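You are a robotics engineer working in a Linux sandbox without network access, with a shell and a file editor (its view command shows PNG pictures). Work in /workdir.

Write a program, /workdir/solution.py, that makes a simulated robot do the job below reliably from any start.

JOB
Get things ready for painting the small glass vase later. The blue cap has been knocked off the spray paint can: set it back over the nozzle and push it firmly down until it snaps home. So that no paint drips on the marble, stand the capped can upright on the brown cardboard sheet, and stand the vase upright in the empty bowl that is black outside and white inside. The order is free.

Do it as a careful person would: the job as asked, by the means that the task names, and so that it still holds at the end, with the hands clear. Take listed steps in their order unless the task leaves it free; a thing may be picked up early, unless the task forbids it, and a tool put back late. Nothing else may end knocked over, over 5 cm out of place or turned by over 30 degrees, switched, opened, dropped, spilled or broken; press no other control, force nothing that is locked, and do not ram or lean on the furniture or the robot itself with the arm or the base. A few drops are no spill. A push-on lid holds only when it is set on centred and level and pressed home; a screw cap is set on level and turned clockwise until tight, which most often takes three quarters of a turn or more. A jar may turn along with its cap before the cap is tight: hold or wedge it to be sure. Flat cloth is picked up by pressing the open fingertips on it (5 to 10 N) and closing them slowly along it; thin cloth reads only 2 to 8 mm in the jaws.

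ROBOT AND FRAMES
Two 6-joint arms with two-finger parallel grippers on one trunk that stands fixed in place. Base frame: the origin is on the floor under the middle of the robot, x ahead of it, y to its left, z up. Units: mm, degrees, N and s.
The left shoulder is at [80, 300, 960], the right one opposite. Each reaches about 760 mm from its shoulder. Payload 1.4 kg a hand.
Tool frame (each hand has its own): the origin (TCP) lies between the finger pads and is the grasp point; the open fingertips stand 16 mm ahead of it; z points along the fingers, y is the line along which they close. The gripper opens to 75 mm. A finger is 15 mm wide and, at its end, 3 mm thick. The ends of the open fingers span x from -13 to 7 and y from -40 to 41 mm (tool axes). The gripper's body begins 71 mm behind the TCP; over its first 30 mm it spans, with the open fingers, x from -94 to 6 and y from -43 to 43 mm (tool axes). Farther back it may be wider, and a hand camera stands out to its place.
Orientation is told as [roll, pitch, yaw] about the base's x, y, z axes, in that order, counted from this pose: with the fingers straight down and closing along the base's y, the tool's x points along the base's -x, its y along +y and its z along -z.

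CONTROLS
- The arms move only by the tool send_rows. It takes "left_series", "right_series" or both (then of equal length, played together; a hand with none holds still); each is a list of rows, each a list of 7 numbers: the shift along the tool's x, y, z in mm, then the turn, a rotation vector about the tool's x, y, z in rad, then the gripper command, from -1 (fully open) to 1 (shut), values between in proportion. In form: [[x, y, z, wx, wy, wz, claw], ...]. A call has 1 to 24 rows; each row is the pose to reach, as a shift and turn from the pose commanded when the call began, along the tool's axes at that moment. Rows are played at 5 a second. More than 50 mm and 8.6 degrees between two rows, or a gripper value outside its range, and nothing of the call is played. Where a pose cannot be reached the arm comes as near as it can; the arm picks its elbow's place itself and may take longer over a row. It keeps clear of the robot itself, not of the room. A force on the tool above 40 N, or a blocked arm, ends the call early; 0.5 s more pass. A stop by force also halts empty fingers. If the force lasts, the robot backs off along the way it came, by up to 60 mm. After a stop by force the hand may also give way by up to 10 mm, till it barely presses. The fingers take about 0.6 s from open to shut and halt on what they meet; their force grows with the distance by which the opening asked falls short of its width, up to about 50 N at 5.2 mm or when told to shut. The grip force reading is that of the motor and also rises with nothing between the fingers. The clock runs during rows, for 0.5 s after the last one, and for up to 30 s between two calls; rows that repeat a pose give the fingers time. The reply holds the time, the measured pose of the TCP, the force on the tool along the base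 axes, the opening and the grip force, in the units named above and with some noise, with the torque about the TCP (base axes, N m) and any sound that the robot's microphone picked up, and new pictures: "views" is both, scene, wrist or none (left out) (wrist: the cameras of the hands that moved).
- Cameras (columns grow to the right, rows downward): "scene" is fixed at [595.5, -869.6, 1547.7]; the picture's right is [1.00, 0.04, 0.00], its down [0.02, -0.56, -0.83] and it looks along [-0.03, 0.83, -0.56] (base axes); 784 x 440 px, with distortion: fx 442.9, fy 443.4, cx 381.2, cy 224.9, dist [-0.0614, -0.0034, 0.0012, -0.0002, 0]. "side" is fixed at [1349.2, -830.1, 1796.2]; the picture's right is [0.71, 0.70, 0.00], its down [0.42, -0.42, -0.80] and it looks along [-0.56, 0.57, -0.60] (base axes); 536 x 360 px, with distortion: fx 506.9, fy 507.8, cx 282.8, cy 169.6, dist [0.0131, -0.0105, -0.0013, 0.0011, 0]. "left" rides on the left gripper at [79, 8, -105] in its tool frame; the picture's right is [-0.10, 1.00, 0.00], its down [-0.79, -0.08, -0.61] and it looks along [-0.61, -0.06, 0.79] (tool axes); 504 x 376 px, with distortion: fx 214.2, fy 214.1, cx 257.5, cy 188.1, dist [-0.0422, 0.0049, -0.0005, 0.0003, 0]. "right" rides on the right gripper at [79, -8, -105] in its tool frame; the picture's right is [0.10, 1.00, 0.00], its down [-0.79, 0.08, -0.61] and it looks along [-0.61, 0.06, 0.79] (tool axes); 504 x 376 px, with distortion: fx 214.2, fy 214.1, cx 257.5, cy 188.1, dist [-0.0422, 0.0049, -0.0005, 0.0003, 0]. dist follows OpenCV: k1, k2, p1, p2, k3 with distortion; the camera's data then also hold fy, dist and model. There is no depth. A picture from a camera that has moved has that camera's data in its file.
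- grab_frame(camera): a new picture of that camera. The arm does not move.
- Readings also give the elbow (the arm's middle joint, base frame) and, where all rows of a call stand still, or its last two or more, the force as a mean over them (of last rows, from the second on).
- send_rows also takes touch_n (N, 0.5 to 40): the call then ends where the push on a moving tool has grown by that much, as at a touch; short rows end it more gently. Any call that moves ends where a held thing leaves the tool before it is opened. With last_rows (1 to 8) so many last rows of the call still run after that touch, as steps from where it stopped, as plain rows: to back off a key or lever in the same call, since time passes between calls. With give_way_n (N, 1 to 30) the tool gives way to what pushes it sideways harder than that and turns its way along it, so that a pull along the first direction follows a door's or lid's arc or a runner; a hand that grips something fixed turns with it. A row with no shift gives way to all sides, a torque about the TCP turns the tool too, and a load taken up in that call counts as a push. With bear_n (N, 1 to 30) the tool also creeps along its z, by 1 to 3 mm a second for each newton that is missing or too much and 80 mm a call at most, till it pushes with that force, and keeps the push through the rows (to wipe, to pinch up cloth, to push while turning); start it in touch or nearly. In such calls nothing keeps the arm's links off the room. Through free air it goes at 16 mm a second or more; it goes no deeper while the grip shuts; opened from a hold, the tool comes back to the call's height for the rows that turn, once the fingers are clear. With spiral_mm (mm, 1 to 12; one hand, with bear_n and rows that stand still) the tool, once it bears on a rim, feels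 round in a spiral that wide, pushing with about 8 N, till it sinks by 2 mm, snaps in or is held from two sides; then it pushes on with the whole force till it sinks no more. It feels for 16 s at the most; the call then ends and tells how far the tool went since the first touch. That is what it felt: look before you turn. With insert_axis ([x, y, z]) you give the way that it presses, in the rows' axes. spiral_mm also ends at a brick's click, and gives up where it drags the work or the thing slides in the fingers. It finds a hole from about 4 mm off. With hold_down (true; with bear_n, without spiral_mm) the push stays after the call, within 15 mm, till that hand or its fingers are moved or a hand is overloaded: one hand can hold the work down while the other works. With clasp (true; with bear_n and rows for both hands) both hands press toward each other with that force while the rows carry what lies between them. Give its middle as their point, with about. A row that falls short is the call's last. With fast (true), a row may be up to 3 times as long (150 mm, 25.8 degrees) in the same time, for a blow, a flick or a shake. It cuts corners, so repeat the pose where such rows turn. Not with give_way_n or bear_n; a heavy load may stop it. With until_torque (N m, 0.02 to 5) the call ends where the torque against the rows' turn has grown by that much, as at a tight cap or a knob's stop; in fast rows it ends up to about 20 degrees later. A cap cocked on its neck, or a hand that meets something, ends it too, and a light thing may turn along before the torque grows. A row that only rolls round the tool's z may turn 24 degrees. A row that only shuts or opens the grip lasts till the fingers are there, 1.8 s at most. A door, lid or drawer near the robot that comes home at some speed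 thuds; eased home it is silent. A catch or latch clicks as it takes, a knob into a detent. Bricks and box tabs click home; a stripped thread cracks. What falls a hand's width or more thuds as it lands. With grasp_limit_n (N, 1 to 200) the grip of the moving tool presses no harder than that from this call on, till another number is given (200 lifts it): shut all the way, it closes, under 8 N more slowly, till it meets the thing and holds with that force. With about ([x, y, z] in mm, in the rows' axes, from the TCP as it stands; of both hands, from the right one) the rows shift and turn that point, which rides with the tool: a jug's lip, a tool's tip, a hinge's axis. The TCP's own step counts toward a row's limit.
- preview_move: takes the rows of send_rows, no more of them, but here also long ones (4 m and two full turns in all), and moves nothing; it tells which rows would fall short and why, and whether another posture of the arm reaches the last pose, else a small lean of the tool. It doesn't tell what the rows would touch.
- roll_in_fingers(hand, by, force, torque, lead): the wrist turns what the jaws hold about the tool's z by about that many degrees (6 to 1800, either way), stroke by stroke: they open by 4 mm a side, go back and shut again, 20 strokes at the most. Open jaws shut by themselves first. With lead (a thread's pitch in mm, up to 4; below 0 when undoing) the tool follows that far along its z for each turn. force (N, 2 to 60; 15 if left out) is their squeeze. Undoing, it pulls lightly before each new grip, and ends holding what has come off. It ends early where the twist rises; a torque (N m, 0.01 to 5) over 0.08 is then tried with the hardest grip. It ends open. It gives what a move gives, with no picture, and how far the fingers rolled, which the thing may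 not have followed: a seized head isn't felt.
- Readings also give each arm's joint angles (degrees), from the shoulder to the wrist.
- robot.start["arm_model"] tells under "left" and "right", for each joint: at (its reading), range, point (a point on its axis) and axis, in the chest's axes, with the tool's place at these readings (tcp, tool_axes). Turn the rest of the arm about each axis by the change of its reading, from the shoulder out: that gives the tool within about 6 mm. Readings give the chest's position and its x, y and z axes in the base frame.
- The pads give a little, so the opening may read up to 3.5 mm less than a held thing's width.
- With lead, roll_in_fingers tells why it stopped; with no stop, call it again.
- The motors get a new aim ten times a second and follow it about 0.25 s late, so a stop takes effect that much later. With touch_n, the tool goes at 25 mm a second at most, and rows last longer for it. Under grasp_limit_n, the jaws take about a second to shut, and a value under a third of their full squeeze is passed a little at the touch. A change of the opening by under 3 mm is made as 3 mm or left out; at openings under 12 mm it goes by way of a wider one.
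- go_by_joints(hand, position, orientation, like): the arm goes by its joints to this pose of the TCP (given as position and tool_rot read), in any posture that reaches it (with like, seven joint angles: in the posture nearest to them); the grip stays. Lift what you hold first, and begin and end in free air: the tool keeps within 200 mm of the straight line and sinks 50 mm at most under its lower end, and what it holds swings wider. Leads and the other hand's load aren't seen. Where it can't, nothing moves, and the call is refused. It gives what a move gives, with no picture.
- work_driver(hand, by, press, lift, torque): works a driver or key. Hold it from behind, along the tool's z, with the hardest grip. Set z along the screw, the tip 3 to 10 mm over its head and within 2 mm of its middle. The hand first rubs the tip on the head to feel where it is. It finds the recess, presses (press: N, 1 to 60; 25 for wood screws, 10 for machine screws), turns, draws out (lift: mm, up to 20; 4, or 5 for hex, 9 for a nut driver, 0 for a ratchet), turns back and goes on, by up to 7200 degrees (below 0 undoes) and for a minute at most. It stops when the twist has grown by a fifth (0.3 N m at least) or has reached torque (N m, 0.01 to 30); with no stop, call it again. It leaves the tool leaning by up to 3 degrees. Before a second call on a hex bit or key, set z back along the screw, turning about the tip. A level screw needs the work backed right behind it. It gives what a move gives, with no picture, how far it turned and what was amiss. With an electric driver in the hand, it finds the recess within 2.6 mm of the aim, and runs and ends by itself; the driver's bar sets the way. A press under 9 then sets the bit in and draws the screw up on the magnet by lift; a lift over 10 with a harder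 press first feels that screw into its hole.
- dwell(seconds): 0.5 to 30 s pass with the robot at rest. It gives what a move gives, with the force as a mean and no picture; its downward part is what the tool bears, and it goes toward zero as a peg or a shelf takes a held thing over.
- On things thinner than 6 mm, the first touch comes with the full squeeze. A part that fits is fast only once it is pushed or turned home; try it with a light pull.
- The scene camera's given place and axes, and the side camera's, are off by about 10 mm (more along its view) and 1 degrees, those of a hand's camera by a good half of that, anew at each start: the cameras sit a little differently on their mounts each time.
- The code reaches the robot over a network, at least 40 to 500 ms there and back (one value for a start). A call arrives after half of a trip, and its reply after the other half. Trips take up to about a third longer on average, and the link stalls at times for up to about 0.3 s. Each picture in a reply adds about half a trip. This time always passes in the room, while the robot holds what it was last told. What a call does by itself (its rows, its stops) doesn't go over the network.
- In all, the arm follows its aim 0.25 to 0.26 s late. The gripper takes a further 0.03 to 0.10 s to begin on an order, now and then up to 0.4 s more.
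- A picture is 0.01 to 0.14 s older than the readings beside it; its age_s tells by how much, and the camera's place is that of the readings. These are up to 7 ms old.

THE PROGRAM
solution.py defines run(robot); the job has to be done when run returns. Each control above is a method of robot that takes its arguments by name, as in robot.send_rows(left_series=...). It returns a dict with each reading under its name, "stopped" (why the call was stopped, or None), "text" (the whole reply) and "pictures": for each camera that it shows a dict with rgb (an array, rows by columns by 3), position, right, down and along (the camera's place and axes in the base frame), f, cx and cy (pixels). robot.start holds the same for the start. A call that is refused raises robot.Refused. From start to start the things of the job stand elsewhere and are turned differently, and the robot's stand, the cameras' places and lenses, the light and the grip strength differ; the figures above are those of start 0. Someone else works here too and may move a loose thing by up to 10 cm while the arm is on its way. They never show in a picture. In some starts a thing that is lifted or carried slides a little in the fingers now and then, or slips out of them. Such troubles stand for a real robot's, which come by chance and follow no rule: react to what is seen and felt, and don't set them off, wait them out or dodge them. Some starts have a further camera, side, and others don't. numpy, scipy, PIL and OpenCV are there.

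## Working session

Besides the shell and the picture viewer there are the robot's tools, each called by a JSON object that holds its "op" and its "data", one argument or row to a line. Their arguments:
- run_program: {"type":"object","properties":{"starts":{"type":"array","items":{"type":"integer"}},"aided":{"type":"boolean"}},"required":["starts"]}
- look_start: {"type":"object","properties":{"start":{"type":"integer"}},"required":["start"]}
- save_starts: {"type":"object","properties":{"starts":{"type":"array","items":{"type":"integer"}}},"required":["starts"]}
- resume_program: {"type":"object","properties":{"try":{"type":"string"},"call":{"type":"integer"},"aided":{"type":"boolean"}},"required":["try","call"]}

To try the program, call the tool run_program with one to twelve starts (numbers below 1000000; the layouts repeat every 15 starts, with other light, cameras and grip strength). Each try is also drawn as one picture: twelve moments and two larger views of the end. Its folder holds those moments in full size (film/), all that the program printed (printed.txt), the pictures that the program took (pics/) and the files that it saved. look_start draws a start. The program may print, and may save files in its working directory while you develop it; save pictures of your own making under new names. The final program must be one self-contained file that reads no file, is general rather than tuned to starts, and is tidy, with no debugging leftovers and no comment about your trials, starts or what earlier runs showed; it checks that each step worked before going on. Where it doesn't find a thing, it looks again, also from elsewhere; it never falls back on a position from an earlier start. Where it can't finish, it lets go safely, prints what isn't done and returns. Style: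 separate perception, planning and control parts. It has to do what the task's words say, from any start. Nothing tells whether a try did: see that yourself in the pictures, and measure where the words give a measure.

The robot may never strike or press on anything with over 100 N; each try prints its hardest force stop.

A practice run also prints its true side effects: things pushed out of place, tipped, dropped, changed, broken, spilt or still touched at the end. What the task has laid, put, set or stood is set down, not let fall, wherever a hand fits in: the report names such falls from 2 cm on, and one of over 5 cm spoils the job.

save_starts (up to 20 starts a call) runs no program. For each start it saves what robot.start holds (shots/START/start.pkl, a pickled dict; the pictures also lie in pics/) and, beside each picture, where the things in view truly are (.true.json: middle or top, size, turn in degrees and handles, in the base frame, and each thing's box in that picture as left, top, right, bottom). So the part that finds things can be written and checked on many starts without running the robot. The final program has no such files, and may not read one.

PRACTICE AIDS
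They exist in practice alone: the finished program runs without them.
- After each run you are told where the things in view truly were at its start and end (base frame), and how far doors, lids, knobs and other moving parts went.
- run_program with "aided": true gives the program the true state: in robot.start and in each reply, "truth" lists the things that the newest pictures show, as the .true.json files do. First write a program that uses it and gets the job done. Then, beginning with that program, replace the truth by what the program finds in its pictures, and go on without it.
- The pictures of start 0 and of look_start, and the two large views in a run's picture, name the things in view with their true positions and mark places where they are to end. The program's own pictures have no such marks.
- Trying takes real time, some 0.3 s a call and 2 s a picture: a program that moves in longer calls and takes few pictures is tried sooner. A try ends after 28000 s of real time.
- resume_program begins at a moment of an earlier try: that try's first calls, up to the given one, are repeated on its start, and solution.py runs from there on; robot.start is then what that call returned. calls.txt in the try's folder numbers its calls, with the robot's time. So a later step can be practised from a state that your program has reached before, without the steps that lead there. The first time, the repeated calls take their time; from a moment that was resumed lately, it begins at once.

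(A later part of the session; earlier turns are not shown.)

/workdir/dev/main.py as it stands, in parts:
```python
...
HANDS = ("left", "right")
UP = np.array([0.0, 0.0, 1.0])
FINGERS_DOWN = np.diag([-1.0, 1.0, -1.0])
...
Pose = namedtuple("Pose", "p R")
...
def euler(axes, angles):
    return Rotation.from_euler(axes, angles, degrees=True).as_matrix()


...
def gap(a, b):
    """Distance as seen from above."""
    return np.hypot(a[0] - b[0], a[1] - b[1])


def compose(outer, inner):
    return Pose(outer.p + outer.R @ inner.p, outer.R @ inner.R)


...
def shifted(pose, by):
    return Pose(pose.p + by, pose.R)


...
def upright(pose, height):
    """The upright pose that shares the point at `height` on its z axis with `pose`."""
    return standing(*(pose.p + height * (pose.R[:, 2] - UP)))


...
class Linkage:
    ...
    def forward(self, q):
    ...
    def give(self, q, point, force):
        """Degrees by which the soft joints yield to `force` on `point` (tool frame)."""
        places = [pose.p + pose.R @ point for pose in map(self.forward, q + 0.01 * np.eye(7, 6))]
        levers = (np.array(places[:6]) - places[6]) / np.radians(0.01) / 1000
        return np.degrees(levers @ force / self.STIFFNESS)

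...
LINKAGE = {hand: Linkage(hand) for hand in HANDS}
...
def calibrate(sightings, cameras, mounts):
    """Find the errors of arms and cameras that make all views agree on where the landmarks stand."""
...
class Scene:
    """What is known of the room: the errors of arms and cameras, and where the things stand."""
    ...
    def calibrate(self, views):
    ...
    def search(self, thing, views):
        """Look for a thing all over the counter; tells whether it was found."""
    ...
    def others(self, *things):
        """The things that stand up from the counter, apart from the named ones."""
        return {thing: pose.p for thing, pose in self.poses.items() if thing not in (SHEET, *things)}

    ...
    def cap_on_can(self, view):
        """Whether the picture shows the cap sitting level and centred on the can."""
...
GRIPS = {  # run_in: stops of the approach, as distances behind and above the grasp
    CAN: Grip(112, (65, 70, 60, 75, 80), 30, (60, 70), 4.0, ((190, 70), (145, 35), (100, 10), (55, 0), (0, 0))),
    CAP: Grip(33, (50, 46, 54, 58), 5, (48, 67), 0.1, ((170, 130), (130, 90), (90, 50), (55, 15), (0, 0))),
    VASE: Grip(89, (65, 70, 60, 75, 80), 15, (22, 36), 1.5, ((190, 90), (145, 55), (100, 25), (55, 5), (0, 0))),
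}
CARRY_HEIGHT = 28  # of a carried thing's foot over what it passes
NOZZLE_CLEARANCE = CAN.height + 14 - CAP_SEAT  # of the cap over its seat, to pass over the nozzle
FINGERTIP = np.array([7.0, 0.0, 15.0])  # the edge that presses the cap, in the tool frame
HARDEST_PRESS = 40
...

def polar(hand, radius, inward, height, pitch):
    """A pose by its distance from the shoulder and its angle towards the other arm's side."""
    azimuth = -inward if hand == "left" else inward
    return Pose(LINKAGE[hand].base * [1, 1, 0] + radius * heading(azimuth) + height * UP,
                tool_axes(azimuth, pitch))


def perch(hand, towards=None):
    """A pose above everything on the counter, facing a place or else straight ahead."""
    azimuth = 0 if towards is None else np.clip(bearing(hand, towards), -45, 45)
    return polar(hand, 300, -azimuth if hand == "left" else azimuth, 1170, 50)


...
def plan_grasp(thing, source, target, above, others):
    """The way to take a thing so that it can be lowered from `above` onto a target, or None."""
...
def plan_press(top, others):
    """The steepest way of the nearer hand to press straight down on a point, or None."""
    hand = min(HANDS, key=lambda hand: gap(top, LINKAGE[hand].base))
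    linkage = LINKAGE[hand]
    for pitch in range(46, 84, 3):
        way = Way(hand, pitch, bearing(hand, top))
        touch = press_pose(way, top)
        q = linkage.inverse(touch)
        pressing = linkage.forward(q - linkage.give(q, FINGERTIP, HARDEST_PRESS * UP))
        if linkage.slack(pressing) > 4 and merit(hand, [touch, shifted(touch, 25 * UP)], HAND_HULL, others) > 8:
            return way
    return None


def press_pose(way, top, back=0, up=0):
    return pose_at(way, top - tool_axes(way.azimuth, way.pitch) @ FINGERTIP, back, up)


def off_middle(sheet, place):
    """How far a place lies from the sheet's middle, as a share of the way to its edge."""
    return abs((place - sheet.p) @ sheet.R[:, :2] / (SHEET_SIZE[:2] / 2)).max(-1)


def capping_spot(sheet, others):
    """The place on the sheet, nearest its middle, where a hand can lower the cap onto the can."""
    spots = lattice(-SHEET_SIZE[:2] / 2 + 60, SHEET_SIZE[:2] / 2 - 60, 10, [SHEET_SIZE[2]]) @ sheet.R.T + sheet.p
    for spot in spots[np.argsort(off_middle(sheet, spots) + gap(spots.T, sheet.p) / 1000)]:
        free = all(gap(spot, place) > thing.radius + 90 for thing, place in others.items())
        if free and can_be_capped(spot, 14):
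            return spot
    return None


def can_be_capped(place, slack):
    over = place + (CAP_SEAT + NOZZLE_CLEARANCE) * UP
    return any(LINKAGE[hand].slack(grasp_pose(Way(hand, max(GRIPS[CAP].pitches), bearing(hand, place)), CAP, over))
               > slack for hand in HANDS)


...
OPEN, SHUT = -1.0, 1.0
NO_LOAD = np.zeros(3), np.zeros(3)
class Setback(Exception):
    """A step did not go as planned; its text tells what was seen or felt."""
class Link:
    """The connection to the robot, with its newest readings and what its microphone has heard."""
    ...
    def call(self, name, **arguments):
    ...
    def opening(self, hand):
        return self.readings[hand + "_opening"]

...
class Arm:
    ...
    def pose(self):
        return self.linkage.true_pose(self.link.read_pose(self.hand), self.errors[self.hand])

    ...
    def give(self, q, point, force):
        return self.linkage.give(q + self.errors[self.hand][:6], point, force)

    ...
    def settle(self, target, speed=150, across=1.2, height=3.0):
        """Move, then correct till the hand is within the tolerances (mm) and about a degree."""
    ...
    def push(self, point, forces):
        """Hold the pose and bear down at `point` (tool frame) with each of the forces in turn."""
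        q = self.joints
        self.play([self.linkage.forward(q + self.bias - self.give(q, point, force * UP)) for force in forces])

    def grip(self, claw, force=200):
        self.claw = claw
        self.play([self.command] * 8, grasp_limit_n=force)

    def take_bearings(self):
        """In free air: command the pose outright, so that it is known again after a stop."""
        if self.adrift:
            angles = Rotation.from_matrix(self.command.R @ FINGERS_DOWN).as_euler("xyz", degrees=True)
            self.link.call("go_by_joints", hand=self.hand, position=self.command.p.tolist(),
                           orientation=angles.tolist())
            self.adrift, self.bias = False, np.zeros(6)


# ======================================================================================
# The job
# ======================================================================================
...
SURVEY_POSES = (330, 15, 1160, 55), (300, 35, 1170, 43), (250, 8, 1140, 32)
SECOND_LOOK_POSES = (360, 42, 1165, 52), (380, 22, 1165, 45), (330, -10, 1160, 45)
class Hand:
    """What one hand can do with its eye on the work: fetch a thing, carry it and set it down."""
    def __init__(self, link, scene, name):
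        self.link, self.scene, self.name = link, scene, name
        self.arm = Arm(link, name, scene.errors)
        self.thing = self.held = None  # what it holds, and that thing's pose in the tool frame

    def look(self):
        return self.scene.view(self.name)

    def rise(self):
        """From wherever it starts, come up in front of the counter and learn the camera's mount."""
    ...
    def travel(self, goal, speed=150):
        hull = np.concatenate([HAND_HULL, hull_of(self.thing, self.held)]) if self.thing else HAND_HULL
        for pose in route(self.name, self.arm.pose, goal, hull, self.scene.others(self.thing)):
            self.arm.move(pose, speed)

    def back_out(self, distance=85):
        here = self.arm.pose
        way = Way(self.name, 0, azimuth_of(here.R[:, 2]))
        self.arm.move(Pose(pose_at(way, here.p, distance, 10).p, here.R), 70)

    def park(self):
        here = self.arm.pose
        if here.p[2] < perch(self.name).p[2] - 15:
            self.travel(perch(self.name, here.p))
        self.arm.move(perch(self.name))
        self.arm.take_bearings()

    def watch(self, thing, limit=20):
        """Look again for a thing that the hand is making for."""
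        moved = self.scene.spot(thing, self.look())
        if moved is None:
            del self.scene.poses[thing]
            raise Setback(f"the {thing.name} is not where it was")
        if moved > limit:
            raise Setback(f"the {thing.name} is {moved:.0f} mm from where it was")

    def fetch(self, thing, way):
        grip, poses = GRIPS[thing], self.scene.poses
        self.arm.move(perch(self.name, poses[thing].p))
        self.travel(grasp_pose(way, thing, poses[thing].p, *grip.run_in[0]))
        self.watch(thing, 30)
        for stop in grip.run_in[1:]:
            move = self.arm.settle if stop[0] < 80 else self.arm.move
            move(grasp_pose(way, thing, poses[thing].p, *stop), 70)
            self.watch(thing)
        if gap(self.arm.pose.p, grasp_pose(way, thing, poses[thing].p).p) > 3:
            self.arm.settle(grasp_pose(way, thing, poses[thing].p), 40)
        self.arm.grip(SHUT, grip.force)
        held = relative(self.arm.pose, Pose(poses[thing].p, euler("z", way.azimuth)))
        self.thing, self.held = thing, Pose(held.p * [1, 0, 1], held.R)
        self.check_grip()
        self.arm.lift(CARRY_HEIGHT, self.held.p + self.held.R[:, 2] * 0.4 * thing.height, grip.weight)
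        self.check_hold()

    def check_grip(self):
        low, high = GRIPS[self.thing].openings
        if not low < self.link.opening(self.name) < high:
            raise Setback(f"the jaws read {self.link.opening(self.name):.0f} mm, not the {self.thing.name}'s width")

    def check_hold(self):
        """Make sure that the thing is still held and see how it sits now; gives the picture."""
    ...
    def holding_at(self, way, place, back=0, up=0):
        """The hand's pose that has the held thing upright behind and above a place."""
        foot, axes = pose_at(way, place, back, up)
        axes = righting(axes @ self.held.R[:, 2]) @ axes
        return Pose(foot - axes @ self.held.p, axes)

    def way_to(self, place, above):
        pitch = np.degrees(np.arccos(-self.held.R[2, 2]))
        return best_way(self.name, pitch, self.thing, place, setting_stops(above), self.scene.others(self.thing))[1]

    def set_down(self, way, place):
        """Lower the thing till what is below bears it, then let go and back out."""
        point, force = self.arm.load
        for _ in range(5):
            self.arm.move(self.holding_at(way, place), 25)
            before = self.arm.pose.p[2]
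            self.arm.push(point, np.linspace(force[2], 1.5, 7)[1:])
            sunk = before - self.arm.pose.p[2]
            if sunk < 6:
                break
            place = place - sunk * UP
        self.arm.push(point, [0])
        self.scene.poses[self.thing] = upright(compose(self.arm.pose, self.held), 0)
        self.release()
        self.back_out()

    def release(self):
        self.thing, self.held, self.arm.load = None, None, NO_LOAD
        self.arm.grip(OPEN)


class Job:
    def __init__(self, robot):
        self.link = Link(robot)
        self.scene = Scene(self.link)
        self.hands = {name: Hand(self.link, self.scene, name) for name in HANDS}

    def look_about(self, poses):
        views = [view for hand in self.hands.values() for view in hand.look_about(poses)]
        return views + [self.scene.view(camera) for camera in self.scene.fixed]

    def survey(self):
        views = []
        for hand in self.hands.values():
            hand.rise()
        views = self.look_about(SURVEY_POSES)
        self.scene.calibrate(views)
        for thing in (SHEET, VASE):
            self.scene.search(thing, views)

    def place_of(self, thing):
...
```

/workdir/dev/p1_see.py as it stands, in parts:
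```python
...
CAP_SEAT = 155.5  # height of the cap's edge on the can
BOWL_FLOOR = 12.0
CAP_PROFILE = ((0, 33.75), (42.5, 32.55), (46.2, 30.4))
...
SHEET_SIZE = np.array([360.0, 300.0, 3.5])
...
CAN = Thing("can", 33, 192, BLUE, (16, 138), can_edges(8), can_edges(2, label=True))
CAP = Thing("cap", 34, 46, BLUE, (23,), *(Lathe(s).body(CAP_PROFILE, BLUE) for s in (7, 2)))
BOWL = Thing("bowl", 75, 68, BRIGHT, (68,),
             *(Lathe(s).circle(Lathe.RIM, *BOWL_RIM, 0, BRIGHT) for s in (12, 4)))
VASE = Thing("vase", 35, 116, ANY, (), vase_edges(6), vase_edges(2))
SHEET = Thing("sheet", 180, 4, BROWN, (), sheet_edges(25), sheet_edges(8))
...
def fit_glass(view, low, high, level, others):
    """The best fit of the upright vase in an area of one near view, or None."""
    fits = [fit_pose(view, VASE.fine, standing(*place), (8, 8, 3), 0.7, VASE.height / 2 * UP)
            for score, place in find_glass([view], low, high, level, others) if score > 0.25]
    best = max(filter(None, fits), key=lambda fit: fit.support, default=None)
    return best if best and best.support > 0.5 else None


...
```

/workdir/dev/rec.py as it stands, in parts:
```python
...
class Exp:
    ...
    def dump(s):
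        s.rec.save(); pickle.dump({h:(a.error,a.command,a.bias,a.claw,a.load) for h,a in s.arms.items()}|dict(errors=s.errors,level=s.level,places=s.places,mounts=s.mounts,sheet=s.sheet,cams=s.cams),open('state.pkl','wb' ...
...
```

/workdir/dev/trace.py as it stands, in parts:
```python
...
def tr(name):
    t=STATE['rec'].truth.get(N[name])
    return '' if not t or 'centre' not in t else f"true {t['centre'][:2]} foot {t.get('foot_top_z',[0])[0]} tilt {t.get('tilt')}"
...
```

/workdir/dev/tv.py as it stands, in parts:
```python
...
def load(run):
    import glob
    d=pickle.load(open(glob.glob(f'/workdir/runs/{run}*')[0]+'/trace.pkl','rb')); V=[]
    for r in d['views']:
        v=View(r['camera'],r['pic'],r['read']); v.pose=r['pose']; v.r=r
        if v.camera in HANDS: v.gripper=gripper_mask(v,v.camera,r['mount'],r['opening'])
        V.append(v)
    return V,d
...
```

```bash
cd /workdir/dev; python3 - <<'EOF'
import re
s=open('p5_job.py').read()
head=s[:s.index('    def set_down(self, way, place):')]
head=head.replace('''        self.thing = self.held = None  # what it holds, and that thing's pose in the tool frame
''','''        self.thing = self.held = None  # what it holds, and that thing's pose in the tool frame
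        self.origin = None  # where that thing was picked up
''')
head=head.replace('''        self.arm.move(perch(self.name))
        self.arm.take_bearings()
''','''        self.arm.move(perch(self.name))
''')
head=head.replace('''        self.thing, self.held = thing, Pose(held.p * [1, 0, 1], held.R)
''','''        self.thing, self.held, self.origin = thing, Pose(held.p * [1, 0, 1], held.R), poses[thing].p
''')
head=head.replace('''    def check_grip(self):
        low, high = GRIPS[self.thing].openings
        if not low < self.link.opening(self.name) < high:
''','''    def holds(self):
        low, high = GRIPS[self.thing].openings
        return low < self.link.opening(self.name) < high

    def check_grip(self):
        if not self.holds():
''')
tail='''    def set_down(self, way, place):
        """Lower the thing till what is below bears it, then let go and back out."""
        point, force = self.arm.load
        lowest = place[2] - 25
        while True:
            self.arm.move(self.holding_at(way, place), 25)
            before = self.arm.pose.p[2]
            self.arm.push(point, np.linspace(force[2], 1.5, 7)[1:])
            sunk = before - self.arm.pose.p[2]
            if sunk < 6:
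                break
            place = place - sunk * UP
            if place[2] < lowest:
                raise Setback(f"nothing bears the {self.thing.name}")
        self.arm.push(point, [0])
        self.scene.poses[self.thing] = upright(compose(self.arm.pose, self.held), 0)
        self.release()
        self.back_out()

    def carry_to(self, place):
        """Take the held thing to a free place and stand it there."""
        way = self.way_to(place, CARRY_HEIGHT)
        self.travel(self.holding_at(way, place, up=CARRY_HEIGHT), 90)
        self.check_hold()
        self.arm.settle(self.holding_at(way, place, up=15), 40, across=3)
        self.set_down(way, place)

    def release(self):
        self.thing, self.held, self.arm.load = None, None, NO_LOAD
        self.arm.grip(OPEN)

    def recover(self):
        """After a setback: put back what is still held, and come clear with the jaws open."""
        if self.thing:
            self.link.call("dwell", seconds=1)
            if not self.holds():
                self.scene.poses.pop(self.thing, None)
                self.thing, self.held, self.arm.load = None, None, NO_LOAD
        self.arm.take_bearings()
        if self.thing:
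            self.arm.move(shifted(self.arm.pose, CARRY_HEIGHT * UP), 40)
            self.carry_to(self.origin)
        elif self.arm.claw != OPEN or self.arm.pose.p[2] < perch(self.name).p[2] - 15:
            self.release()
            self.back_out()
        self.park()


class Job:
    """The three goals, each worked towards from whatever state the things are in."""

    ATTEMPTS = 6

    def __init__(self, robot):
        self.link = Link(robot)
        self.scene = Scene(self.link)
        self.hands = {name: Hand(self.link, self.scene, name) for name in HANDS}
        self.cap_on = self.cap_home = self.vase_in = False

    def look_about(self, poses):
        views = [view for hand in self.hands.values() for view in hand.look_about(poses)]
        for hand in self.hands.values():
            hand.arm.move(perch(hand.name))
        return views + [self.scene.view(camera) for camera in self.scene.fixed]

    def survey(self):
        for hand in self.hands.values():
            hand.rise()
        views = self.look_about(SURVEY_POSES)
        self.scene.calibrate(views)
        for thing in (SHEET, VASE):
            self.scene.search(thing, views)

    def place_of(self, thing):
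        """Where a thing stands; if that is not known, it is looked for from several sides."""
        for poses in (SURVEY_POSES, SECOND_LOOK_POSES):
            if thing not in self.scene.poses:
                self.scene.search(thing, self.look_about(poses))
        if thing not in self.scene.poses:
            raise Setback(f"the {thing.name} is nowhere to be seen")
        return self.scene.poses[thing].p

    def glance(self, *things):
        """Look from above whether things are still in their places; gives the picture."""
        place = self.place_of(things[0])
        hand = self.hands[nearer_hand(place)]
        hand.arm.move(perch(hand.name, place))
        view = hand.look()
        hand.park()
        for thing in things:
            if thing in self.scene.poses and self.scene.spot(thing, view) is None:
                del self.scene.poses[thing]
            self.place_of(thing)
        return view

    def fetch(self, thing, target, above):
        way = plan_grasp(thing, self.place_of(thing), target, above, self.scene.others(thing))
        if not way:
            raise Setback(f"no hand can take the {thing.name} where it stands")
        hand = self.hands[way.hand]
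        hand.fetch(thing, way)
        return hand

    def move(self, thing, spot):
        hand = self.fetch(thing, spot, CARRY_HEIGHT)
        hand.carry_to(spot)
        hand.watch(thing)
        hand.park()

    def bring_can_in_reach(self):
        """Have the can where it can be capped, and in the middle of the sheet if that is such a place."""
        can = self.place_of(CAN)
        self.place_of(SHEET)
        sheet = self.scene.poses[SHEET]
        spot = capping_spot(sheet, self.scene.others(CAN))
        if can_be_capped(can, 10) and (spot is None or in_middle(sheet, can) or not in_middle(sheet, spot)):
            return
        if spot is None:
            raise Setback("there is no place in reach to cap the can")
        self.move(CAN, spot)

    def put_cap_on(self):
        def seat():
            return self.scene.poses[CAN].p + CAP_SEAT * UP

        hand = self.fetch(CAP, seat(), NOZZLE_CLEARANCE)
        way = hand.way_to(seat(), NOZZLE_CLEARANCE)
        hand.travel(hand.holding_at(way, seat(), 80, NOZZLE_CLEARANCE), 110)
        hand.watch(CAN, 25, hand.check_hold())
        hand.arm.settle(hand.holding_at(way, seat(), 45, NOZZLE_CLEARANCE), 50, across=3, height=2.5)
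        for up in (NOZZLE_CLEARANCE, 28, 14, 6):
            hand.arm.settle(hand.holding_at(way, seat(), up=up), 40, across=1.2 if up < 20 else 3)
            self.scene.spot(CAN, hand.check_hold(), 12)
        hand.set_down(way, seat())
        self.cap_on = self.scene.cap_on_can(hand.look())
        if not self.cap_on:
            raise Setback("the cap does not sit level on the can")

    def press_cap(self):
        def top():
            return self.place_of(CAN) + (CAP_SEAT + CAP.height) * UP

        way = plan_press(top(), self.scene.others(CAN, CAP))
        if not way:
            raise Setback("no hand can press on the cap")
        hand = self.hands[way.hand]
        hand.travel(press_pose(way, top(), 70, 20))
        hand.arm.grip(0.5)
        hand.watch(CAN)
        hand.arm.settle(press_pose(way, top(), up=12), 60, across=2)
        hand.watch(CAN)
        hand.arm.settle(press_pose(way, top(), up=5), 20, across=1.5)
        hand.arm.move(press_pose(way, top(), up=-1), 15)
        for force in range(24, HARDEST_PRESS + 1, 4):
            hand.arm.push(FINGERTIP, np.r_[np.linspace(0, force, 11)[1:], [force] * 4, np.linspace(force, 1, 10)[1:]])
            self.cap_home = any("snap" in sound for sound in self.link.heard)
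            if self.cap_home:
                break
        hand.arm.move(press_pose(way, top(), up=20), 40)
        hand.back_out()
        hand.arm.grip(OPEN)
        self.scene.cap_on_can(hand.look())
        hand.park()
        if not self.cap_home:
            raise Setback("the cap did not snap")

    def cap_can(self):
        if not self.cap_on:
            self.bring_can_in_reach()
            self.put_cap_on()
        if not self.cap_home:
            self.press_cap()

    def stand_can_on_sheet(self):
        self.glance(SHEET, CAN)
        if not in_middle(self.scene.poses[SHEET], self.place_of(CAN)):
            self.scene.poses.pop(CAP, None)
            self.move(CAN, self.place_of(SHEET) + SHEET_SIZE[2] * UP)
            self.glance(SHEET, CAN)
            if not in_middle(self.scene.poses[SHEET], self.place_of(CAN)):
                raise Setback("the can is off the middle of the sheet")

    def stand_vase_in_bowl(self):
        def floor():
            return self.place_of(BOWL) + BOWL_FLOOR * UP

        above = BOWL.height - BOWL_FLOOR + 20
        hand = self.fetch(VASE, floor(), above)
        way = hand.way_to(floor(), above)
        hand.travel(hand.holding_at(way, floor(), 70, above), 90)
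        hand.watch(BOWL, 130, hand.check_hold())
        way = hand.way_to(floor(), above)
        for up in (above, 20):
            hand.arm.settle(hand.holding_at(way, floor(), up=up), 50, across=2)
            self.scene.spot(BOWL, hand.check_hold(), 12)
        hand.set_down(way, floor())
        hand.look()
        hand.park()
        self.glance(BOWL)

    def attempt(self, goal):
        """Work towards a goal, again after each setback; gives the last setback if it is not reached."""
        for _ in range(self.ATTEMPTS):
            try:
                return goal()
            except Setback as setback:
                reason = str(setback)
                print(reason)
            for hand in self.hands.values():
                try:
                    hand.recover()
                except Setback as setback:
                    print(setback)
        return reason


def run(robot):
    job = Job(robot)
    job.survey()
    for goal in (job.cap_can, job.stand_can_on_sheet, job.stand_vase_in_bowl):
        if reason := job.attempt(goal):
            print("Not done:", reason)
'''
head=head.replace('''    def watch(self, thing, limit=20):
        """Look again for a thing that the hand is making for."""
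        moved = self.scene.spot(thing, self.look())
''','''    def watch(self, thing, limit=20, view=None):
        """Look again for a thing that the hand is making for."""
        moved = self.scene.spot(thing, view or self.look())
''')
open('p5_job.py','w').write(head+tail)

s=open('p3_plan.py').read()
s=s.replace('(22, 36), 1.5','(22, 42), 1.5')
s=s.replace('''def polar(hand''','''def nearer_hand(place):
    return min(HANDS, key=lambda hand: gap(place, LINKAGE[hand].base))


def polar(hand''')
s=s.replace('''    hand = min(HANDS, key=lambda hand: gap(top, LINKAGE[hand].base))
''','''    hand = nearer_hand(top)
''')
s=s.replace('''def capping_spot(''','''def in_middle(sheet, place):
    return off_middle(sheet, place) < 0.27


def capping_spot(''')
open('p3_plan.py','w').write(s)

s=open('p4_ctl.py').read()
s=s[:s.index('    def take_bearings(self):')]+'''    def take_bearings(self):
        """After a stop: command the pose outright, so that it is known again."""
        if self.adrift:
            self.command = self.linkage.forward(self.joints - self.give(self.joints, *self.load))
            angles = Rotation.from_matrix(self.command.R @ FINGERS_DOWN).as_euler("xyz", degrees=True)
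            self.link.call("go_by_joints", hand=self.hand, position=self.command.p.tolist(),
                           orientation=angles.tolist(), like=list(self.link.readings[self.hand + "_joint angles"]))
            self.adrift, self.bias = False, np.zeros(6)


'''
open('p4_ctl.py','w').write(s)
s=open('p1_see.py').read()
s=s.replace('BOWL_FLOOR = 12.0','BOWL_FLOOR = 8.0').replace('return best if best and best.support > 0.5 else None','return best if best and best.support > 0.42 else None')
open('p1_see.py','w').write(s)
EOF
sh build.sh; python3 -c "
import pickle
d=pickle.load(open('/workdir/runs/015_start4/trace.pkl','rb'))
print(d['calls'][3][2].keys())"; cat build.sh; cmp trace.py ../solution.py
python3 - <<'EOF'
import sys; sys.path.insert(0,'/workdir/dev')
from dbg import *
import main as M
L={0:[(724,-92),(620,-20),(530,47),(770,229),(655,-349)],1:[(493,-118),(570,-20),(488,81),(696,52),(645,-345)],2:[(604,-118),(570,-20),(523,183),(685,194),(602,-376)],3:[(624,-171),(620,-70),(564,101),(723,60),(702,-400)],4:[(531,-155),(470,-20),(561,76),(548,254),(545,-345)],5:[(505,-114),(570,-20),(520,191),(671,164),(645,-345)],6:[(549,-117),(520,-20),(633,61),(561,250),(595,-345)],7:[(558,-64),(620,30),(534,220),(711,260),(713,-317)],8:[(550,-112),(620,-20),(596,207),(751,143),(648,-348)],9:[(617,-141),(570,-20),(496,183),(710,104),(575,-385)],10:[(669,-108),(570,-20),(558,185),(709,83),(645,-345)],11:[(563,25),(420,130),(389,234),(546,240),(483,-223)],12:[(596,-76),(470,-20),(437,223),(617,157),(545,-345)],13:[(706,-121),(620,-20),(545,136),(722,181),(720,-361)],14:[(605,-62),(520,30),(431,201),(653,143),(581,-315)]}
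pickle.dump(L,open('/workdir/dev/layouts.pkl','wb'))
for k,l in L.items():
    T=json.load(open(glob.glob(f'/workdir/shots/{k}/pics/*scene.true.json')[0]))
    T=T if isinstance(T,list) else T.get('things',T)
    sh=[t for t in T if 'cardboard' in t['name']][0]
    P=[np.array([*p,910.]) for p in l]; oth={CAP:P[1],VASE:P[2],BOWL:P[3]}
    yaw=[v for kk,v in sh.items() if 'yaw' in kk or 'turn' in kk]
    sheet=Pose(P[4],euler('z',yaw[0] if yaw else 0))
    spot=capping_spot(sheet,oth)
    print(k,yaw,sh.get('size'),'cappable',can_be_capped(P[0],10),'spot',spot-P[4],'%.2f'%off_middle(sheet,spot))
EOF
```

```text
dict_keys(['stopped', 'text', 'time', 'left_position', 'left_tool_rot', 'left_contact_force', 'left_mean force', 'left_moment', 'left_opening', 'left_grip_force', 'left_joint angles', 'left_elbow', 'right_position', 'right_tool_rot', 'right_contact_force', 'right_mean force', 'right_moment', 'right_opening', 'right_grip_force', 'right_joint angles', 'right_elbow', 'chest position', 'chest axes', 'truth'])
cd /workdir/dev; cat p[0-9]_*.py > main.py
0 [-175.0] [360.0, 300.0, 4.0] cappable False spot [-40.7   6.5   3.5] 0.22
1 [0.0] [360.0, 300.0, 4.0] cappable True spot [-30.   10.    3.5] 0.17
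2 [-179.0] [360.0, 300.0, 4.0] cappable False spot [0.  0.  3.5] 0.00
3 [-3.0] [360.0, 300.0, 4.0] cappable False spot [-99.9   5.2   3.5] 0.56
4 [0.0] [360.0, 300.0, 4.0] cappable True spot [0.  0.  3.5] 0.00
5 [0.0] [360.0, 300.0, 4.0] cappable True spot [-30.   10.    3.5] 0.17
6 [0.0] [360.0, 300.0, 4.0] cappable True spot [0.  0.  3.5] 0.00
7 [-178.0] [360.0, 300.0, 4.0] cappable True spot [-99.9  -3.5   3.5] 0.56
8 [178.0] [360.0, 300.0, 4.0] cappable True spot [-40.    1.4   3.5] 0.22
9 [87.0] [360.0, 300.0, 4.0] cappable False spot [0.  0.  3.5] 0.00
10 [0.0] [360.0, 300.0, 4.0] cappable False spot [-30.   10.    3.5] 0.17
11 [-3.0] [360.0, 300.0, 4.0] cappable False spot [0.  0.  3.5] 0.00
12 [0.0] [360.0, 300.0, 4.0] cappable False spot [0.  0.  3.5] 0.00
13 [-5.0] [360.0, 300.0, 4.0] cappable False spot [-109.6    9.6    3.5] 0.61
14 [-179.0] [360.0, 300.0, 4.0] cappable False spot [0.  0.  3.5] 0.00
```

{"op": "run_program", "data": {
  "starts": [0,1,3,7,11,13],
  "aided": true
}}

```text
start 0: the program ran to its end; ended at 558 s after 397 calls; force stops 0; side effects: none; picture: runs/016_start0/film.png
truly, at the start (base frame, mm): spray paint can middle [724.0, -92.0, 998.0], turned 108.0 degrees; spray card top [655.0, -349.0, 913.0], turned -175.0 degrees; bud vase middle [530.0, 47.0, 968.0], turned 87.0 degrees; cereal bowl middle [770.0, 229.0, 944.0], turned 3.0 degrees; scrap cardboard sheet middle [655.0, -349.0, 912.0], turned -175.0 degrees; lid middle [620.0, -20.0, 933.0], turned -90.0 degrees; left pot cupboard door middle [552.0, 381.0, 484.0], turned to 0.0 degrees (shut 0.0, open 108.0); spray button middle [724.0, -92.0, 1096.0], slid to -0.0 (shut 0.0, open 3.0)
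truly, at the end (base frame, mm): spray paint can middle [613.0, -340.0, 1002.0], turned 92.0 degrees; spray card top [655.0, -349.0, 913.0], turned -175.0 degrees; bud vase middle [530.0, 47.0, 968.0], turned 87.0 degrees; cereal bowl middle [770.0, 229.0, 944.0], turned 3.0 degrees; lid middle [613.0, -340.0, 1092.0], turned -160.0 degrees; scrap cardboard sheet middle [655.0, -349.0, 912.0], turned -175.0 degrees
truly, parts that move: left pot cupboard door turns from 0 (shut) to 108 (open) degrees: 0 at the start, 0 to 0 on the way, 0 at the end; spray button slides from 0 (shut) to 3 (open) mm: -0 at the start, -0 to -0 on the way, -0 at the end; top tool unit drawer slides from 0 (shut) to 475 (open) mm: 0 at the start, 0 to 0 on the way, 0 at the end; kitchen scale tare button slides from 0 (shut) to 2 (open) mm: -0 at the start, -0 to -0 on the way, -0 at the end
the can is not where it was
the can is not where it was
the can is not where it was
the can is not where it was
the can is not where it was
the can is not where it was
Not done: the can is not where it was
the vase is 21 mm from where it was
the vase is 37 mm from where it was
the vase is 51 mm from where it was
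the vase is 38 mm from where it was
the vase is 90 mm from where it was
the vase is 75 mm from where it was
Not done: the vase is 75 mm from where it was

start 1: the program ran to its end; ended at 959 s after 603 calls; force stops 0; side effects: bud vase tipped; picture: runs/016_start1/film.png
truly, at the start (base frame, mm): spray paint can middle [493.0, -118.0, 998.0], turned 122.0 degrees; spray card top [645.0, -345.0, 913.0], turned 0.0 degrees; bud vase middle [488.0, 81.0, 968.0], turned -139.0 degrees; cereal bowl middle [696.0, 52.0, 944.0], turned 177.0 degrees; scrap cardboard sheet middle [645.0, -345.0, 912.0], turned 0.0 degrees; spray button middle [493.0, -118.0, 1096.0], slid to -0.0 (shut 0.0, open 3.0); lid middle [570.0, -20.0, 933.0], turned -90.0 degrees; top tool unit drawer middle [699.0, -567.0, 771.0], slid to 0.0 (shut 0.0, open 475.0); left pot cupboard door middle [502.0, 381.0, 484.0], turned to 0.0 degrees (shut 0.0, open 108.0); potting scoop middle [600.0, -700.0, 931.0], turned 0.0 degrees
truly, at the end (base frame, mm): spray paint can middle [615.0, -342.0, 1002.0], turned 107.0 degrees; spray card top [645.0, -345.0, 913.0], turned 0.0 degrees; bud vase middle [561.0, -102.0, 940.0], turned -54.0 degrees; cereal bowl middle [697.0, 52.0, 944.0], turned 177.0 degrees; lid middle [615.0, -342.0, 1092.0], turned -123.0 degrees; scrap cardboard sheet middle [645.0, -345.0, 912.0], turned 0.0 degrees
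truly, parts that move: spray button slides from 0 (shut) to 3 (open) mm: -0 at the start, -0 to -0 on the way, -0 at the end; top tool unit drawer slides from 0 (shut) to 475 (open) mm: 0 at the start, 0 to 0 on the way, 0 at the end; left pot cupboard door turns from 0 (shut) to 108 (open) degrees: 0 at the start, 0 to 0 on the way, 0 at the end; kitchen scale tare button slides from 0 (shut) to 2 (open) mm: -0 at the start, -0 to -0 on the way, -0 at the end
the can is not where it was
the can is not where it was
the can is not where it was
the can is not where it was
the can is not where it was
the can is not where it was
Not done: the can is not where it was
the vase is 29 mm from where it was
>> 367 ['stopped in row 5 (left hand): the held thing left the tool; the commanded pose is now the measured one']
stopped in row 5 (left hand): the held thing left the tool; the commanded pose is now the measured one
the bowl is not where it was
the bowl is not where it was
>> 550 ['stopped in row 4 (left hand): the held thing left the tool; the commanded pose is now the measured one']
stopped in row 4 (left hand): the held thing left the tool; the commanded pose is now the measured one
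the vase is nowhere to be seen
Not done: the vase is nowhere to be seen

start 3: the program ran to its end; ended at 427 s after 319 calls; force stops 0; side effects: none; picture: runs/016_start3/film.png
truly, at the start (base frame, mm): spray paint can middle [624.0, -171.0, 998.0], turned -75.0 degrees; spray card top [702.0, -400.0, 913.0], turned -3.0 degrees; bud vase middle [564.0, 101.0, 968.0], turned -87.0 degrees; cereal bowl middle [723.0, 60.0, 944.0], turned -90.0 degrees; scrap cardboard sheet middle [702.0, -400.0, 912.0], turned -3.0 degrees; lid middle [620.0, -70.0, 933.0], turned -90.0 degrees; spray button middle [624.0, -171.0, 1096.0], slid to -0.0 (shut 0.0, open 3.0); left pot cupboard door middle [552.0, 331.0, 484.0], turned to 0.0 degrees (shut 0.0, open 108.0)
truly, at the end (base frame, mm): spray paint can middle [669.0, -397.0, 1002.0], turned -97.0 degrees; spray card top [702.0, -400.0, 913.0], turned -3.0 degrees; bud vase middle [722.0, 57.0, 976.0], turned -86.0 degrees; cereal bowl middle [723.0, 60.0, 944.0], turned -90.0 degrees; lid middle [669.0, -397.0, 1091.0], turned -120.0 degrees; scrap cardboard sheet middle [702.0, -400.0, 912.0], turned -3.0 degrees
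truly, parts that move: spray button slides from 0 (shut) to 3 (open) mm: -0 at the start, -0 to -0 on the way, -0 at the end; left pot cupboard door turns from 0 (shut) to 108 (open) degrees: 0 at the start, 0 to 0 on the way, 0 at the end; top tool unit drawer slides from 0 (shut) to 475 (open) mm: 0 at the start, 0 to 0 on the way, 0 at the end; kitchen scale tare button slides from 0 (shut) to 2 (open) mm: -0 at the start, -0 to -0 on the way, -0 at the end
>> 127 ['heard: snap']
the vase is 23 mm from where it was
the bowl is not where it was

start 7: the program ran to its end; ended at 469 s after 310 calls; force stops 0; side effects: none; picture: runs/016_start7/film.png
truly, at the start (base frame, mm): spray paint can middle [558.0, -64.0, 998.0], turned 59.0 degrees; spray card top [713.0, -317.0, 913.0], turned -178.0 degrees; bud vase middle [534.0, 220.0, 968.0], turned -135.0 degrees; cereal bowl middle [711.0, 260.0, 944.0], turned 36.0 degrees; scrap cardboard sheet middle [713.0, -317.0, 912.0], turned -178.0 degrees; spray button middle [558.0, -64.0, 1096.0], slid to -0.0 (shut 0.0, open 3.0); lid middle [620.0, 30.0, 933.0], turned -90.0 degrees; potting scoop middle [650.0, -650.0, 931.0], turned 0.0 degrees; top tool unit drawer middle [749.0, -517.0, 771.0], slid to 0.0 (shut 0.0, open 475.0)
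truly, at the end (base frame, mm): spray paint can middle [706.0, -312.0, 1002.0], turned 31.0 degrees; spray card top [713.0, -317.0, 913.0], turned -178.0 degrees; bud vase middle [531.0, 218.0, 968.0], turned -123.0 degrees; cereal bowl middle [711.0, 260.0, 944.0], turned 36.0 degrees; spray button middle [706.0, -312.0, 1100.0], slid to -0.0 (shut 0.0, open 3.0); scrap cardboard sheet middle [713.0, -317.0, 912.0], turned -178.0 degrees; lid middle [620.0, 30.0, 933.0], turned -90.0 degrees
truly, parts that move: spray button slides from 0 (shut) to 3 (open) mm: -0 at the start, -0 to -0 on the way, -0 at the end; top tool unit drawer slides from 0 (shut) to 475 (open) mm: 0 at the start, 0 to 0 on the way, 0 at the end; kitchen scale tare button slides from 0 (shut) to 2 (open) mm: -0 at the start, -0 to -0 on the way, -0 at the end; second tool unit drawer slides from 0 (shut) to 475 (open) mm: 0 at the start, 0 to 0 on the way, 0 at the end
no hand can take the cap where it stands
no hand can take the cap where it stands
no hand can take the cap where it stands
no hand can take the cap where it stands
no hand can take the cap where it stands
no hand can take the cap where it stands
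Not done: no hand can take the cap where it stands
nothing bears the can
nothing bears the can
>> 197 ['stopped in row 8 (right hand): the arm was blocked; the commanded pose is now the measured one']
stopped in row 8 (right hand): the arm was blocked; the commanded pose is now the measured one
the vase is 23 mm from where it was
the vase is 79 mm from where it was
the vase is 85 mm from where it was
the vase is 23 mm from where it was
the vase is 21 mm from where it was
the bowl is not where it was
Not done: the bowl is not where it was

start 11: the program ran to its end; ended at 638 s after 371 calls; force stops 0; side effects: none; picture: runs/016_start11/film.png
truly, at the start (base frame, mm): spray paint can middle [563.0, 25.0, 998.0], turned 22.0 degrees; spray card top [483.0, -223.0, 913.0], turned -3.0 degrees; bud vase middle [389.0, 234.0, 968.0], turned 123.0 degrees; cereal bowl middle [546.0, 240.0, 944.0], turned -4.0 degrees; lid middle [420.0, 130.0, 933.0], turned -90.0 degrees; potting scoop middle [450.0, -550.0, 931.0], turned 0.0 degrees; scrap cardboard sheet middle [483.0, -223.0, 912.0], turned -3.0 degrees; spray button middle [563.0, 25.0, 1096.0], slid to -0.0 (shut 0.0, open 3.0); kitchen scale tare button middle [624.0, -535.0, 929.0], slid to -0.0 (shut 0.0, open 2.0); top tool unit drawer middle [549.0, -417.0, 771.0], slid to 0.0 (shut 0.0, open 475.0); ball of twine middle [620.0, -660.0, 945.0], turned -90.0 degrees
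truly, at the end (base frame, mm): spray paint can middle [478.0, -226.0, 1002.0], turned -1.0 degrees; spray card top [483.0, -223.0, 913.0], turned -3.0 degrees; bud vase middle [389.0, 234.0, 968.0], turned 123.0 degrees; cereal bowl middle [546.0, 240.0, 944.0], turned -4.0 degrees; lid middle [478.0, -226.0, 1091.0], turned -132.0 degrees; scrap cardboard sheet middle [483.0, -223.0, 912.0], turned -3.0 degrees; potting scoop middle [450.0, -550.0, 931.0], turned 0.0 degrees; kitchen scale tare button middle [624.0, -535.0, 929.0], slid to -0.0 (shut 0.0, open 2.0); clay plant pot middle [680.0, 550.0, 969.0], turned -90.0 degrees
truly, parts that move: spray button slides from 0 (shut) to 3 (open) mm: -0 at the start, -0 to -0 on the way, -0 at the end; kitchen scale tare button slides from 0 (shut) to 2 (open) mm: -0 at the start, -0 to -0 on the way, -0 at the end; top tool unit drawer slides from 0 (shut) to 475 (open) mm: 0 at the start, 0 to 0 on the way, 0 at the end
the can is not where it was
>> 171 ['heard: snap']
the vase is not where it was
the vase is not where it was
the vase is nowhere to be seen
the vase is not where it was
the vase is nowhere to be seen
the vase is not where it was
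Not done: the vase is not where it was

start 13: the program ran to its end; ended at 857 s after 652 calls; force stops 0; side effects: none; picture: runs/016_start13/film.png
truly, at the start (base frame, mm): spray paint can middle [706.0, -121.0, 998.0], turned 64.0 degrees; spray card top [720.0, -361.0, 913.0], turned -5.0 degrees; bud vase middle [545.0, 136.0, 968.0], turned -165.0 degrees; cereal bowl middle [722.0, 181.0, 944.0], turned 95.0 degrees; scrap cardboard sheet middle [720.0, -361.0, 912.0], turned -5.0 degrees; lid middle [620.0, -20.0, 933.0], turned -90.0 degrees; spray button middle [706.0, -121.0, 1096.0], slid to -0.0 (shut 0.0, open 3.0); left pot cupboard door middle [552.0, 381.0, 484.0], turned to 0.0 degrees (shut 0.0, open 108.0)
truly, at the end (base frame, mm): spray paint can middle [721.0, -355.0, 1002.0], turned 42.0 degrees; spray card top [720.0, -361.0, 913.0], turned -5.0 degrees; bud vase middle [595.0, 55.0, 968.0], turned -163.0 degrees; cereal bowl middle [722.0, 181.0, 944.0], turned 95.0 degrees; lid middle [721.0, -355.0, 1092.0], turned -111.0 degrees; scrap cardboard sheet middle [720.0, -361.0, 912.0], turned -5.0 degrees
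truly, parts that move: spray button slides from 0 (shut) to 3 (open) mm: -0 at the start, -0 to -0 on the way, -0 at the end; left pot cupboard door turns from 0 (shut) to 108 (open) degrees: 0 at the start, 0 to 0 on the way, 0 at the end; top tool unit drawer slides from 0 (shut) to 475 (open) mm: 0 at the start, 0 to 0 on the way, 0 at the end; kitchen scale tare button slides from 0 (shut) to 2 (open) mm: -0 at the start, -0 to -0 on the way, -0 at the end
the can is not where it was
the can is not where it was
the can is not where it was
the can is not where it was
the can is not where it was
the can is not where it was
Not done: the can is not where it was
the vase is 118 mm from where it was
the bowl is not where it was
the bowl is not where it was
the bowl is not where it was
the vase is 25 mm from where it was
the vase is 27 mm from where it was
Not done: the vase is 27 mm from where it was
```

```bash
cd /workdir; cat > dev/tr.sh <<'EOF'
#!/bin/sh
# usage: tr.sh run start [from] [to]
sed 's/np.float64//g; s/array//g; s/  */ /g' /workdir/runs/$1_start$2/trace.txt | cut -c1-150 | sed -n "${3:-1},${4:-400}p"
EOF
chmod +x dev/tr.sh; dev/tr.sh 016 0 1 62
```

```text
 survey [call 0 t 0 cpu 1]
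 rise left [call 0 t 0 cpu 1]
 rise right [call 5 t 7.4 cpu 1]
 cal 907.2 {'left': ([-0.2, -0.9, 1.3, -2.2, 0.5, 1.9, -4.8, 1.9, 2.7]), 'right': ([-0.6, -0.2, 0.1, -0.2, -2. , 0.1, 4. , -1.6, -1.5])} [('can', ([72
 search sheet [ 658.6 -346.5 906.5] true [655.0, -349.0] foot 910.0 tilt 0
 search vase [533. 50. 907.2] true [530.0, 47.0] foot 910.0 tilt 0
 attempt <bound method Job.ca [call 32 t 38.4 cpu 64]
 cap_can [call 32 t 38.4 cpu 64]
 bring_can_in_reach [call 32 t 38.4 cpu 64]
 move can [ 617.9 -340. 910.2] [call 32 t 38.4 cpu 64]
 fetch can [ 617.9 -340. 910.2] 28 [call 32 t 38.4 cpu 64]
 fetch right can right p75 a18 [call 32 t 38.4 cpu 64]
 v8 spot can 6.5 sup 0.96 [729.7 -93.2 908.4] true [724.0, -92.0] foot 910.0 tilt 0
 v9 spot can 1.0 sup 0.94 [730.6 -93.2 908.7] true [724.0, -92.0] foot 910.0 tilt 0
 v10 spot can 1.0 sup 0.88 [729.9 -92.5 909.7] true [724.0, -92.0] foot 910.0 tilt 0
 v11 spot can 0.7 sup 0.89 [730.1 -93.2 910. ] true [724.0, -92.0] foot 910.0 tilt 0
 v12 spot can 2.3 sup 0.71 [729. -91.2 911.8] true [724.0, -92.0] foot 910.0 tilt 0
 holds right [call 54 t 93.5 cpu 65]
 lifted w 4.0 bias [-0. 0.1 -0.1 -0. -0. 0. ]
 holds right [call 58 t 97.0 cpu 65]
 v13 in_hand can sup 0.65 [729.8 -92.7 945.6] lean [-0.6 -0. ] [ 0.4 -0.1 -0.1] o 64.7 true [723.0, -92.0] foot 943.0 tilt 0
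 carry_to right [ 617.9 -340. 910.2] [call 58 t 97.0 cpu 65]
 holds right [call 61 t 102.6 cpu 65]
 v14 in_hand can sup 0.68 [ 615.7 -341.6 930.7] lean [-0.5 0.5] [-1.7 -0.8 -1.7] o 64.1 true [610.0, -339.0] foot 930.0 tilt 0
 set_down right right p75 a-4 [ 617.9 -340. 910.2] [call 62 t 103.8 cpu 65]
 push 1.5 [-0.8 0.3 -2.1]
 push 0.0 [ 0.2 -0.2 0.9]
 v15 spot can 1.7 sup 0.87 [ 619. -339.5 911.4] true [613.0, -339.0] foot 913.0 tilt 0
 park right [call 69 t 114.4 cpu 65]
 put_cap_on [call 71 t 118.0 cpu 66]
 fetch cap [ 619. -339.5 1066.9] 50.5 [call 71 t 118.0 cpu 66]
 fetch right cap right p58 a63 [call 71 t 118.0 cpu 66]
 v16 spot cap 5.3 sup 1.00 [625. -21.2 911.5] true [620.0, -20.0] foot 910.0 tilt 0
 v17 spot cap 2.7 sup 1.00 [624.3 -18.6 911. ] true [620.0, -20.0] foot 910.0 tilt 0
 v18 spot cap 0.4 sup 1.00 [624.7 -18.6 911.3] true [620.0, -20.0] foot 910.0 tilt 0
 v19 spot cap 0.4 sup 0.96 [624.5 -19. 911.3] true [620.0, -20.0] foot 910.0 tilt 0
 v20 spot cap 1.3 sup 1.00 [625.5 -19.8 911. ] true [620.0, -20.0] foot 910.0 tilt 0
 holds right [call 89 t 140.1 cpu 67]
 lifted w 0.1 bias [ 0. 0.5 -0.4 -0. 0.1 0.1]
 holds right [call 92 t 142.8 cpu 67]
 v21 in_hand cap sup 1.00 [625.8 -19.8 940.1] lean [-0.5 -0.9] [0.2 0.5 0.5] o 60.5 true [620.0, -20.0] foot 938.0 tilt 0
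 holds right [call 95 t 148.8 cpu 67]
 v22 in_hand cap sup 0.92 [ 536.6 -336.9 1117.3] lean [0.5 0.2] [-1.4 -0.2 -0.2] o 60.5 true [531.0, -335.0] foot 1119.0 tilt 0
 v22 spot can 0.6 sup 0.93 [ 618.8 -340. 911.5] true [613.0, -339.0] foot 913.0 tilt 0
 holds right [call 99 t 153.9 cpu 67]
 v23 in_hand cap sup 0.89 [ 617.2 -341. 1117.2] lean [0.4 0. ] [-0.1 -0.1 -0.1] o 60.5 true [612.0, -341.0] foot 1119.0 tilt 0
 v23 spot can None sup 0.00 [ 618.8 -340. 911.5] true [613.0, -339.0] foot 913.0 tilt 0
 holds right [call 103 t 158.1 cpu 67]
 v24 in_hand cap sup 0.98 [ 618.7 -341.2 1095.7] lean [-0.5 0.3] [0.2 0.1 0.3] o 64.4 true [613.0, -341.0] foot 1096.0 tilt 0
 v24 spot can None sup 0.00 [ 618.8 -340. 911.5] true [613.0, -339.0] foot 913.0 tilt 0
 holds right [call 111 t 164.8 cpu 68]
 v25 in_hand cap sup 0.95 [ 618.2 -341.3 1088.7] lean [-0.4 0. ] [0. 0. 0.] o 64.4 true [613.0, -340.0] foot 1089.0 tilt 0
 v25 spot can 0.8 sup 0.94 [ 618.2 -340.4 912.6] true [613.0, -339.0] foot 913.0 tilt 0
 holds right [call 119 t 171.5 cpu 68]
 v26 in_hand cap sup 0.96 [ 618.6 -341.9 1069.1] lean [ 1.7 -0.2] [-1.4 0.1 -1.2] o 64.4 true [614.0, -341.0] foot 1069.0 tilt 1
 v26 spot can 1.5 sup 0.98 [ 618.2 -341.9 913.3] true [613.0, -340.0] foot 913.0 tilt 0
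 set_down right right p57 a-4 [ 618.2 -341.9 1068.8] [call 119 t 171.5 cpu 68]
 push 1.5 [-1. 0.6 -1.1]
 push 0.0 [ 0.6 -0.1 3.5]
 v27 spot can 2.8 sup 0.94 [ 618.7 -339.2 912.2] true [613.0, -340.0] foot 913.0 tilt 0
 cap_on_can True [ 617.6 -339.4 1067.1] lean [0.3 0.7] true [613.0, -340.0] foot 1069.0 tilt 0
 press_cap [call 126 t 181.1 cpu 68]
```

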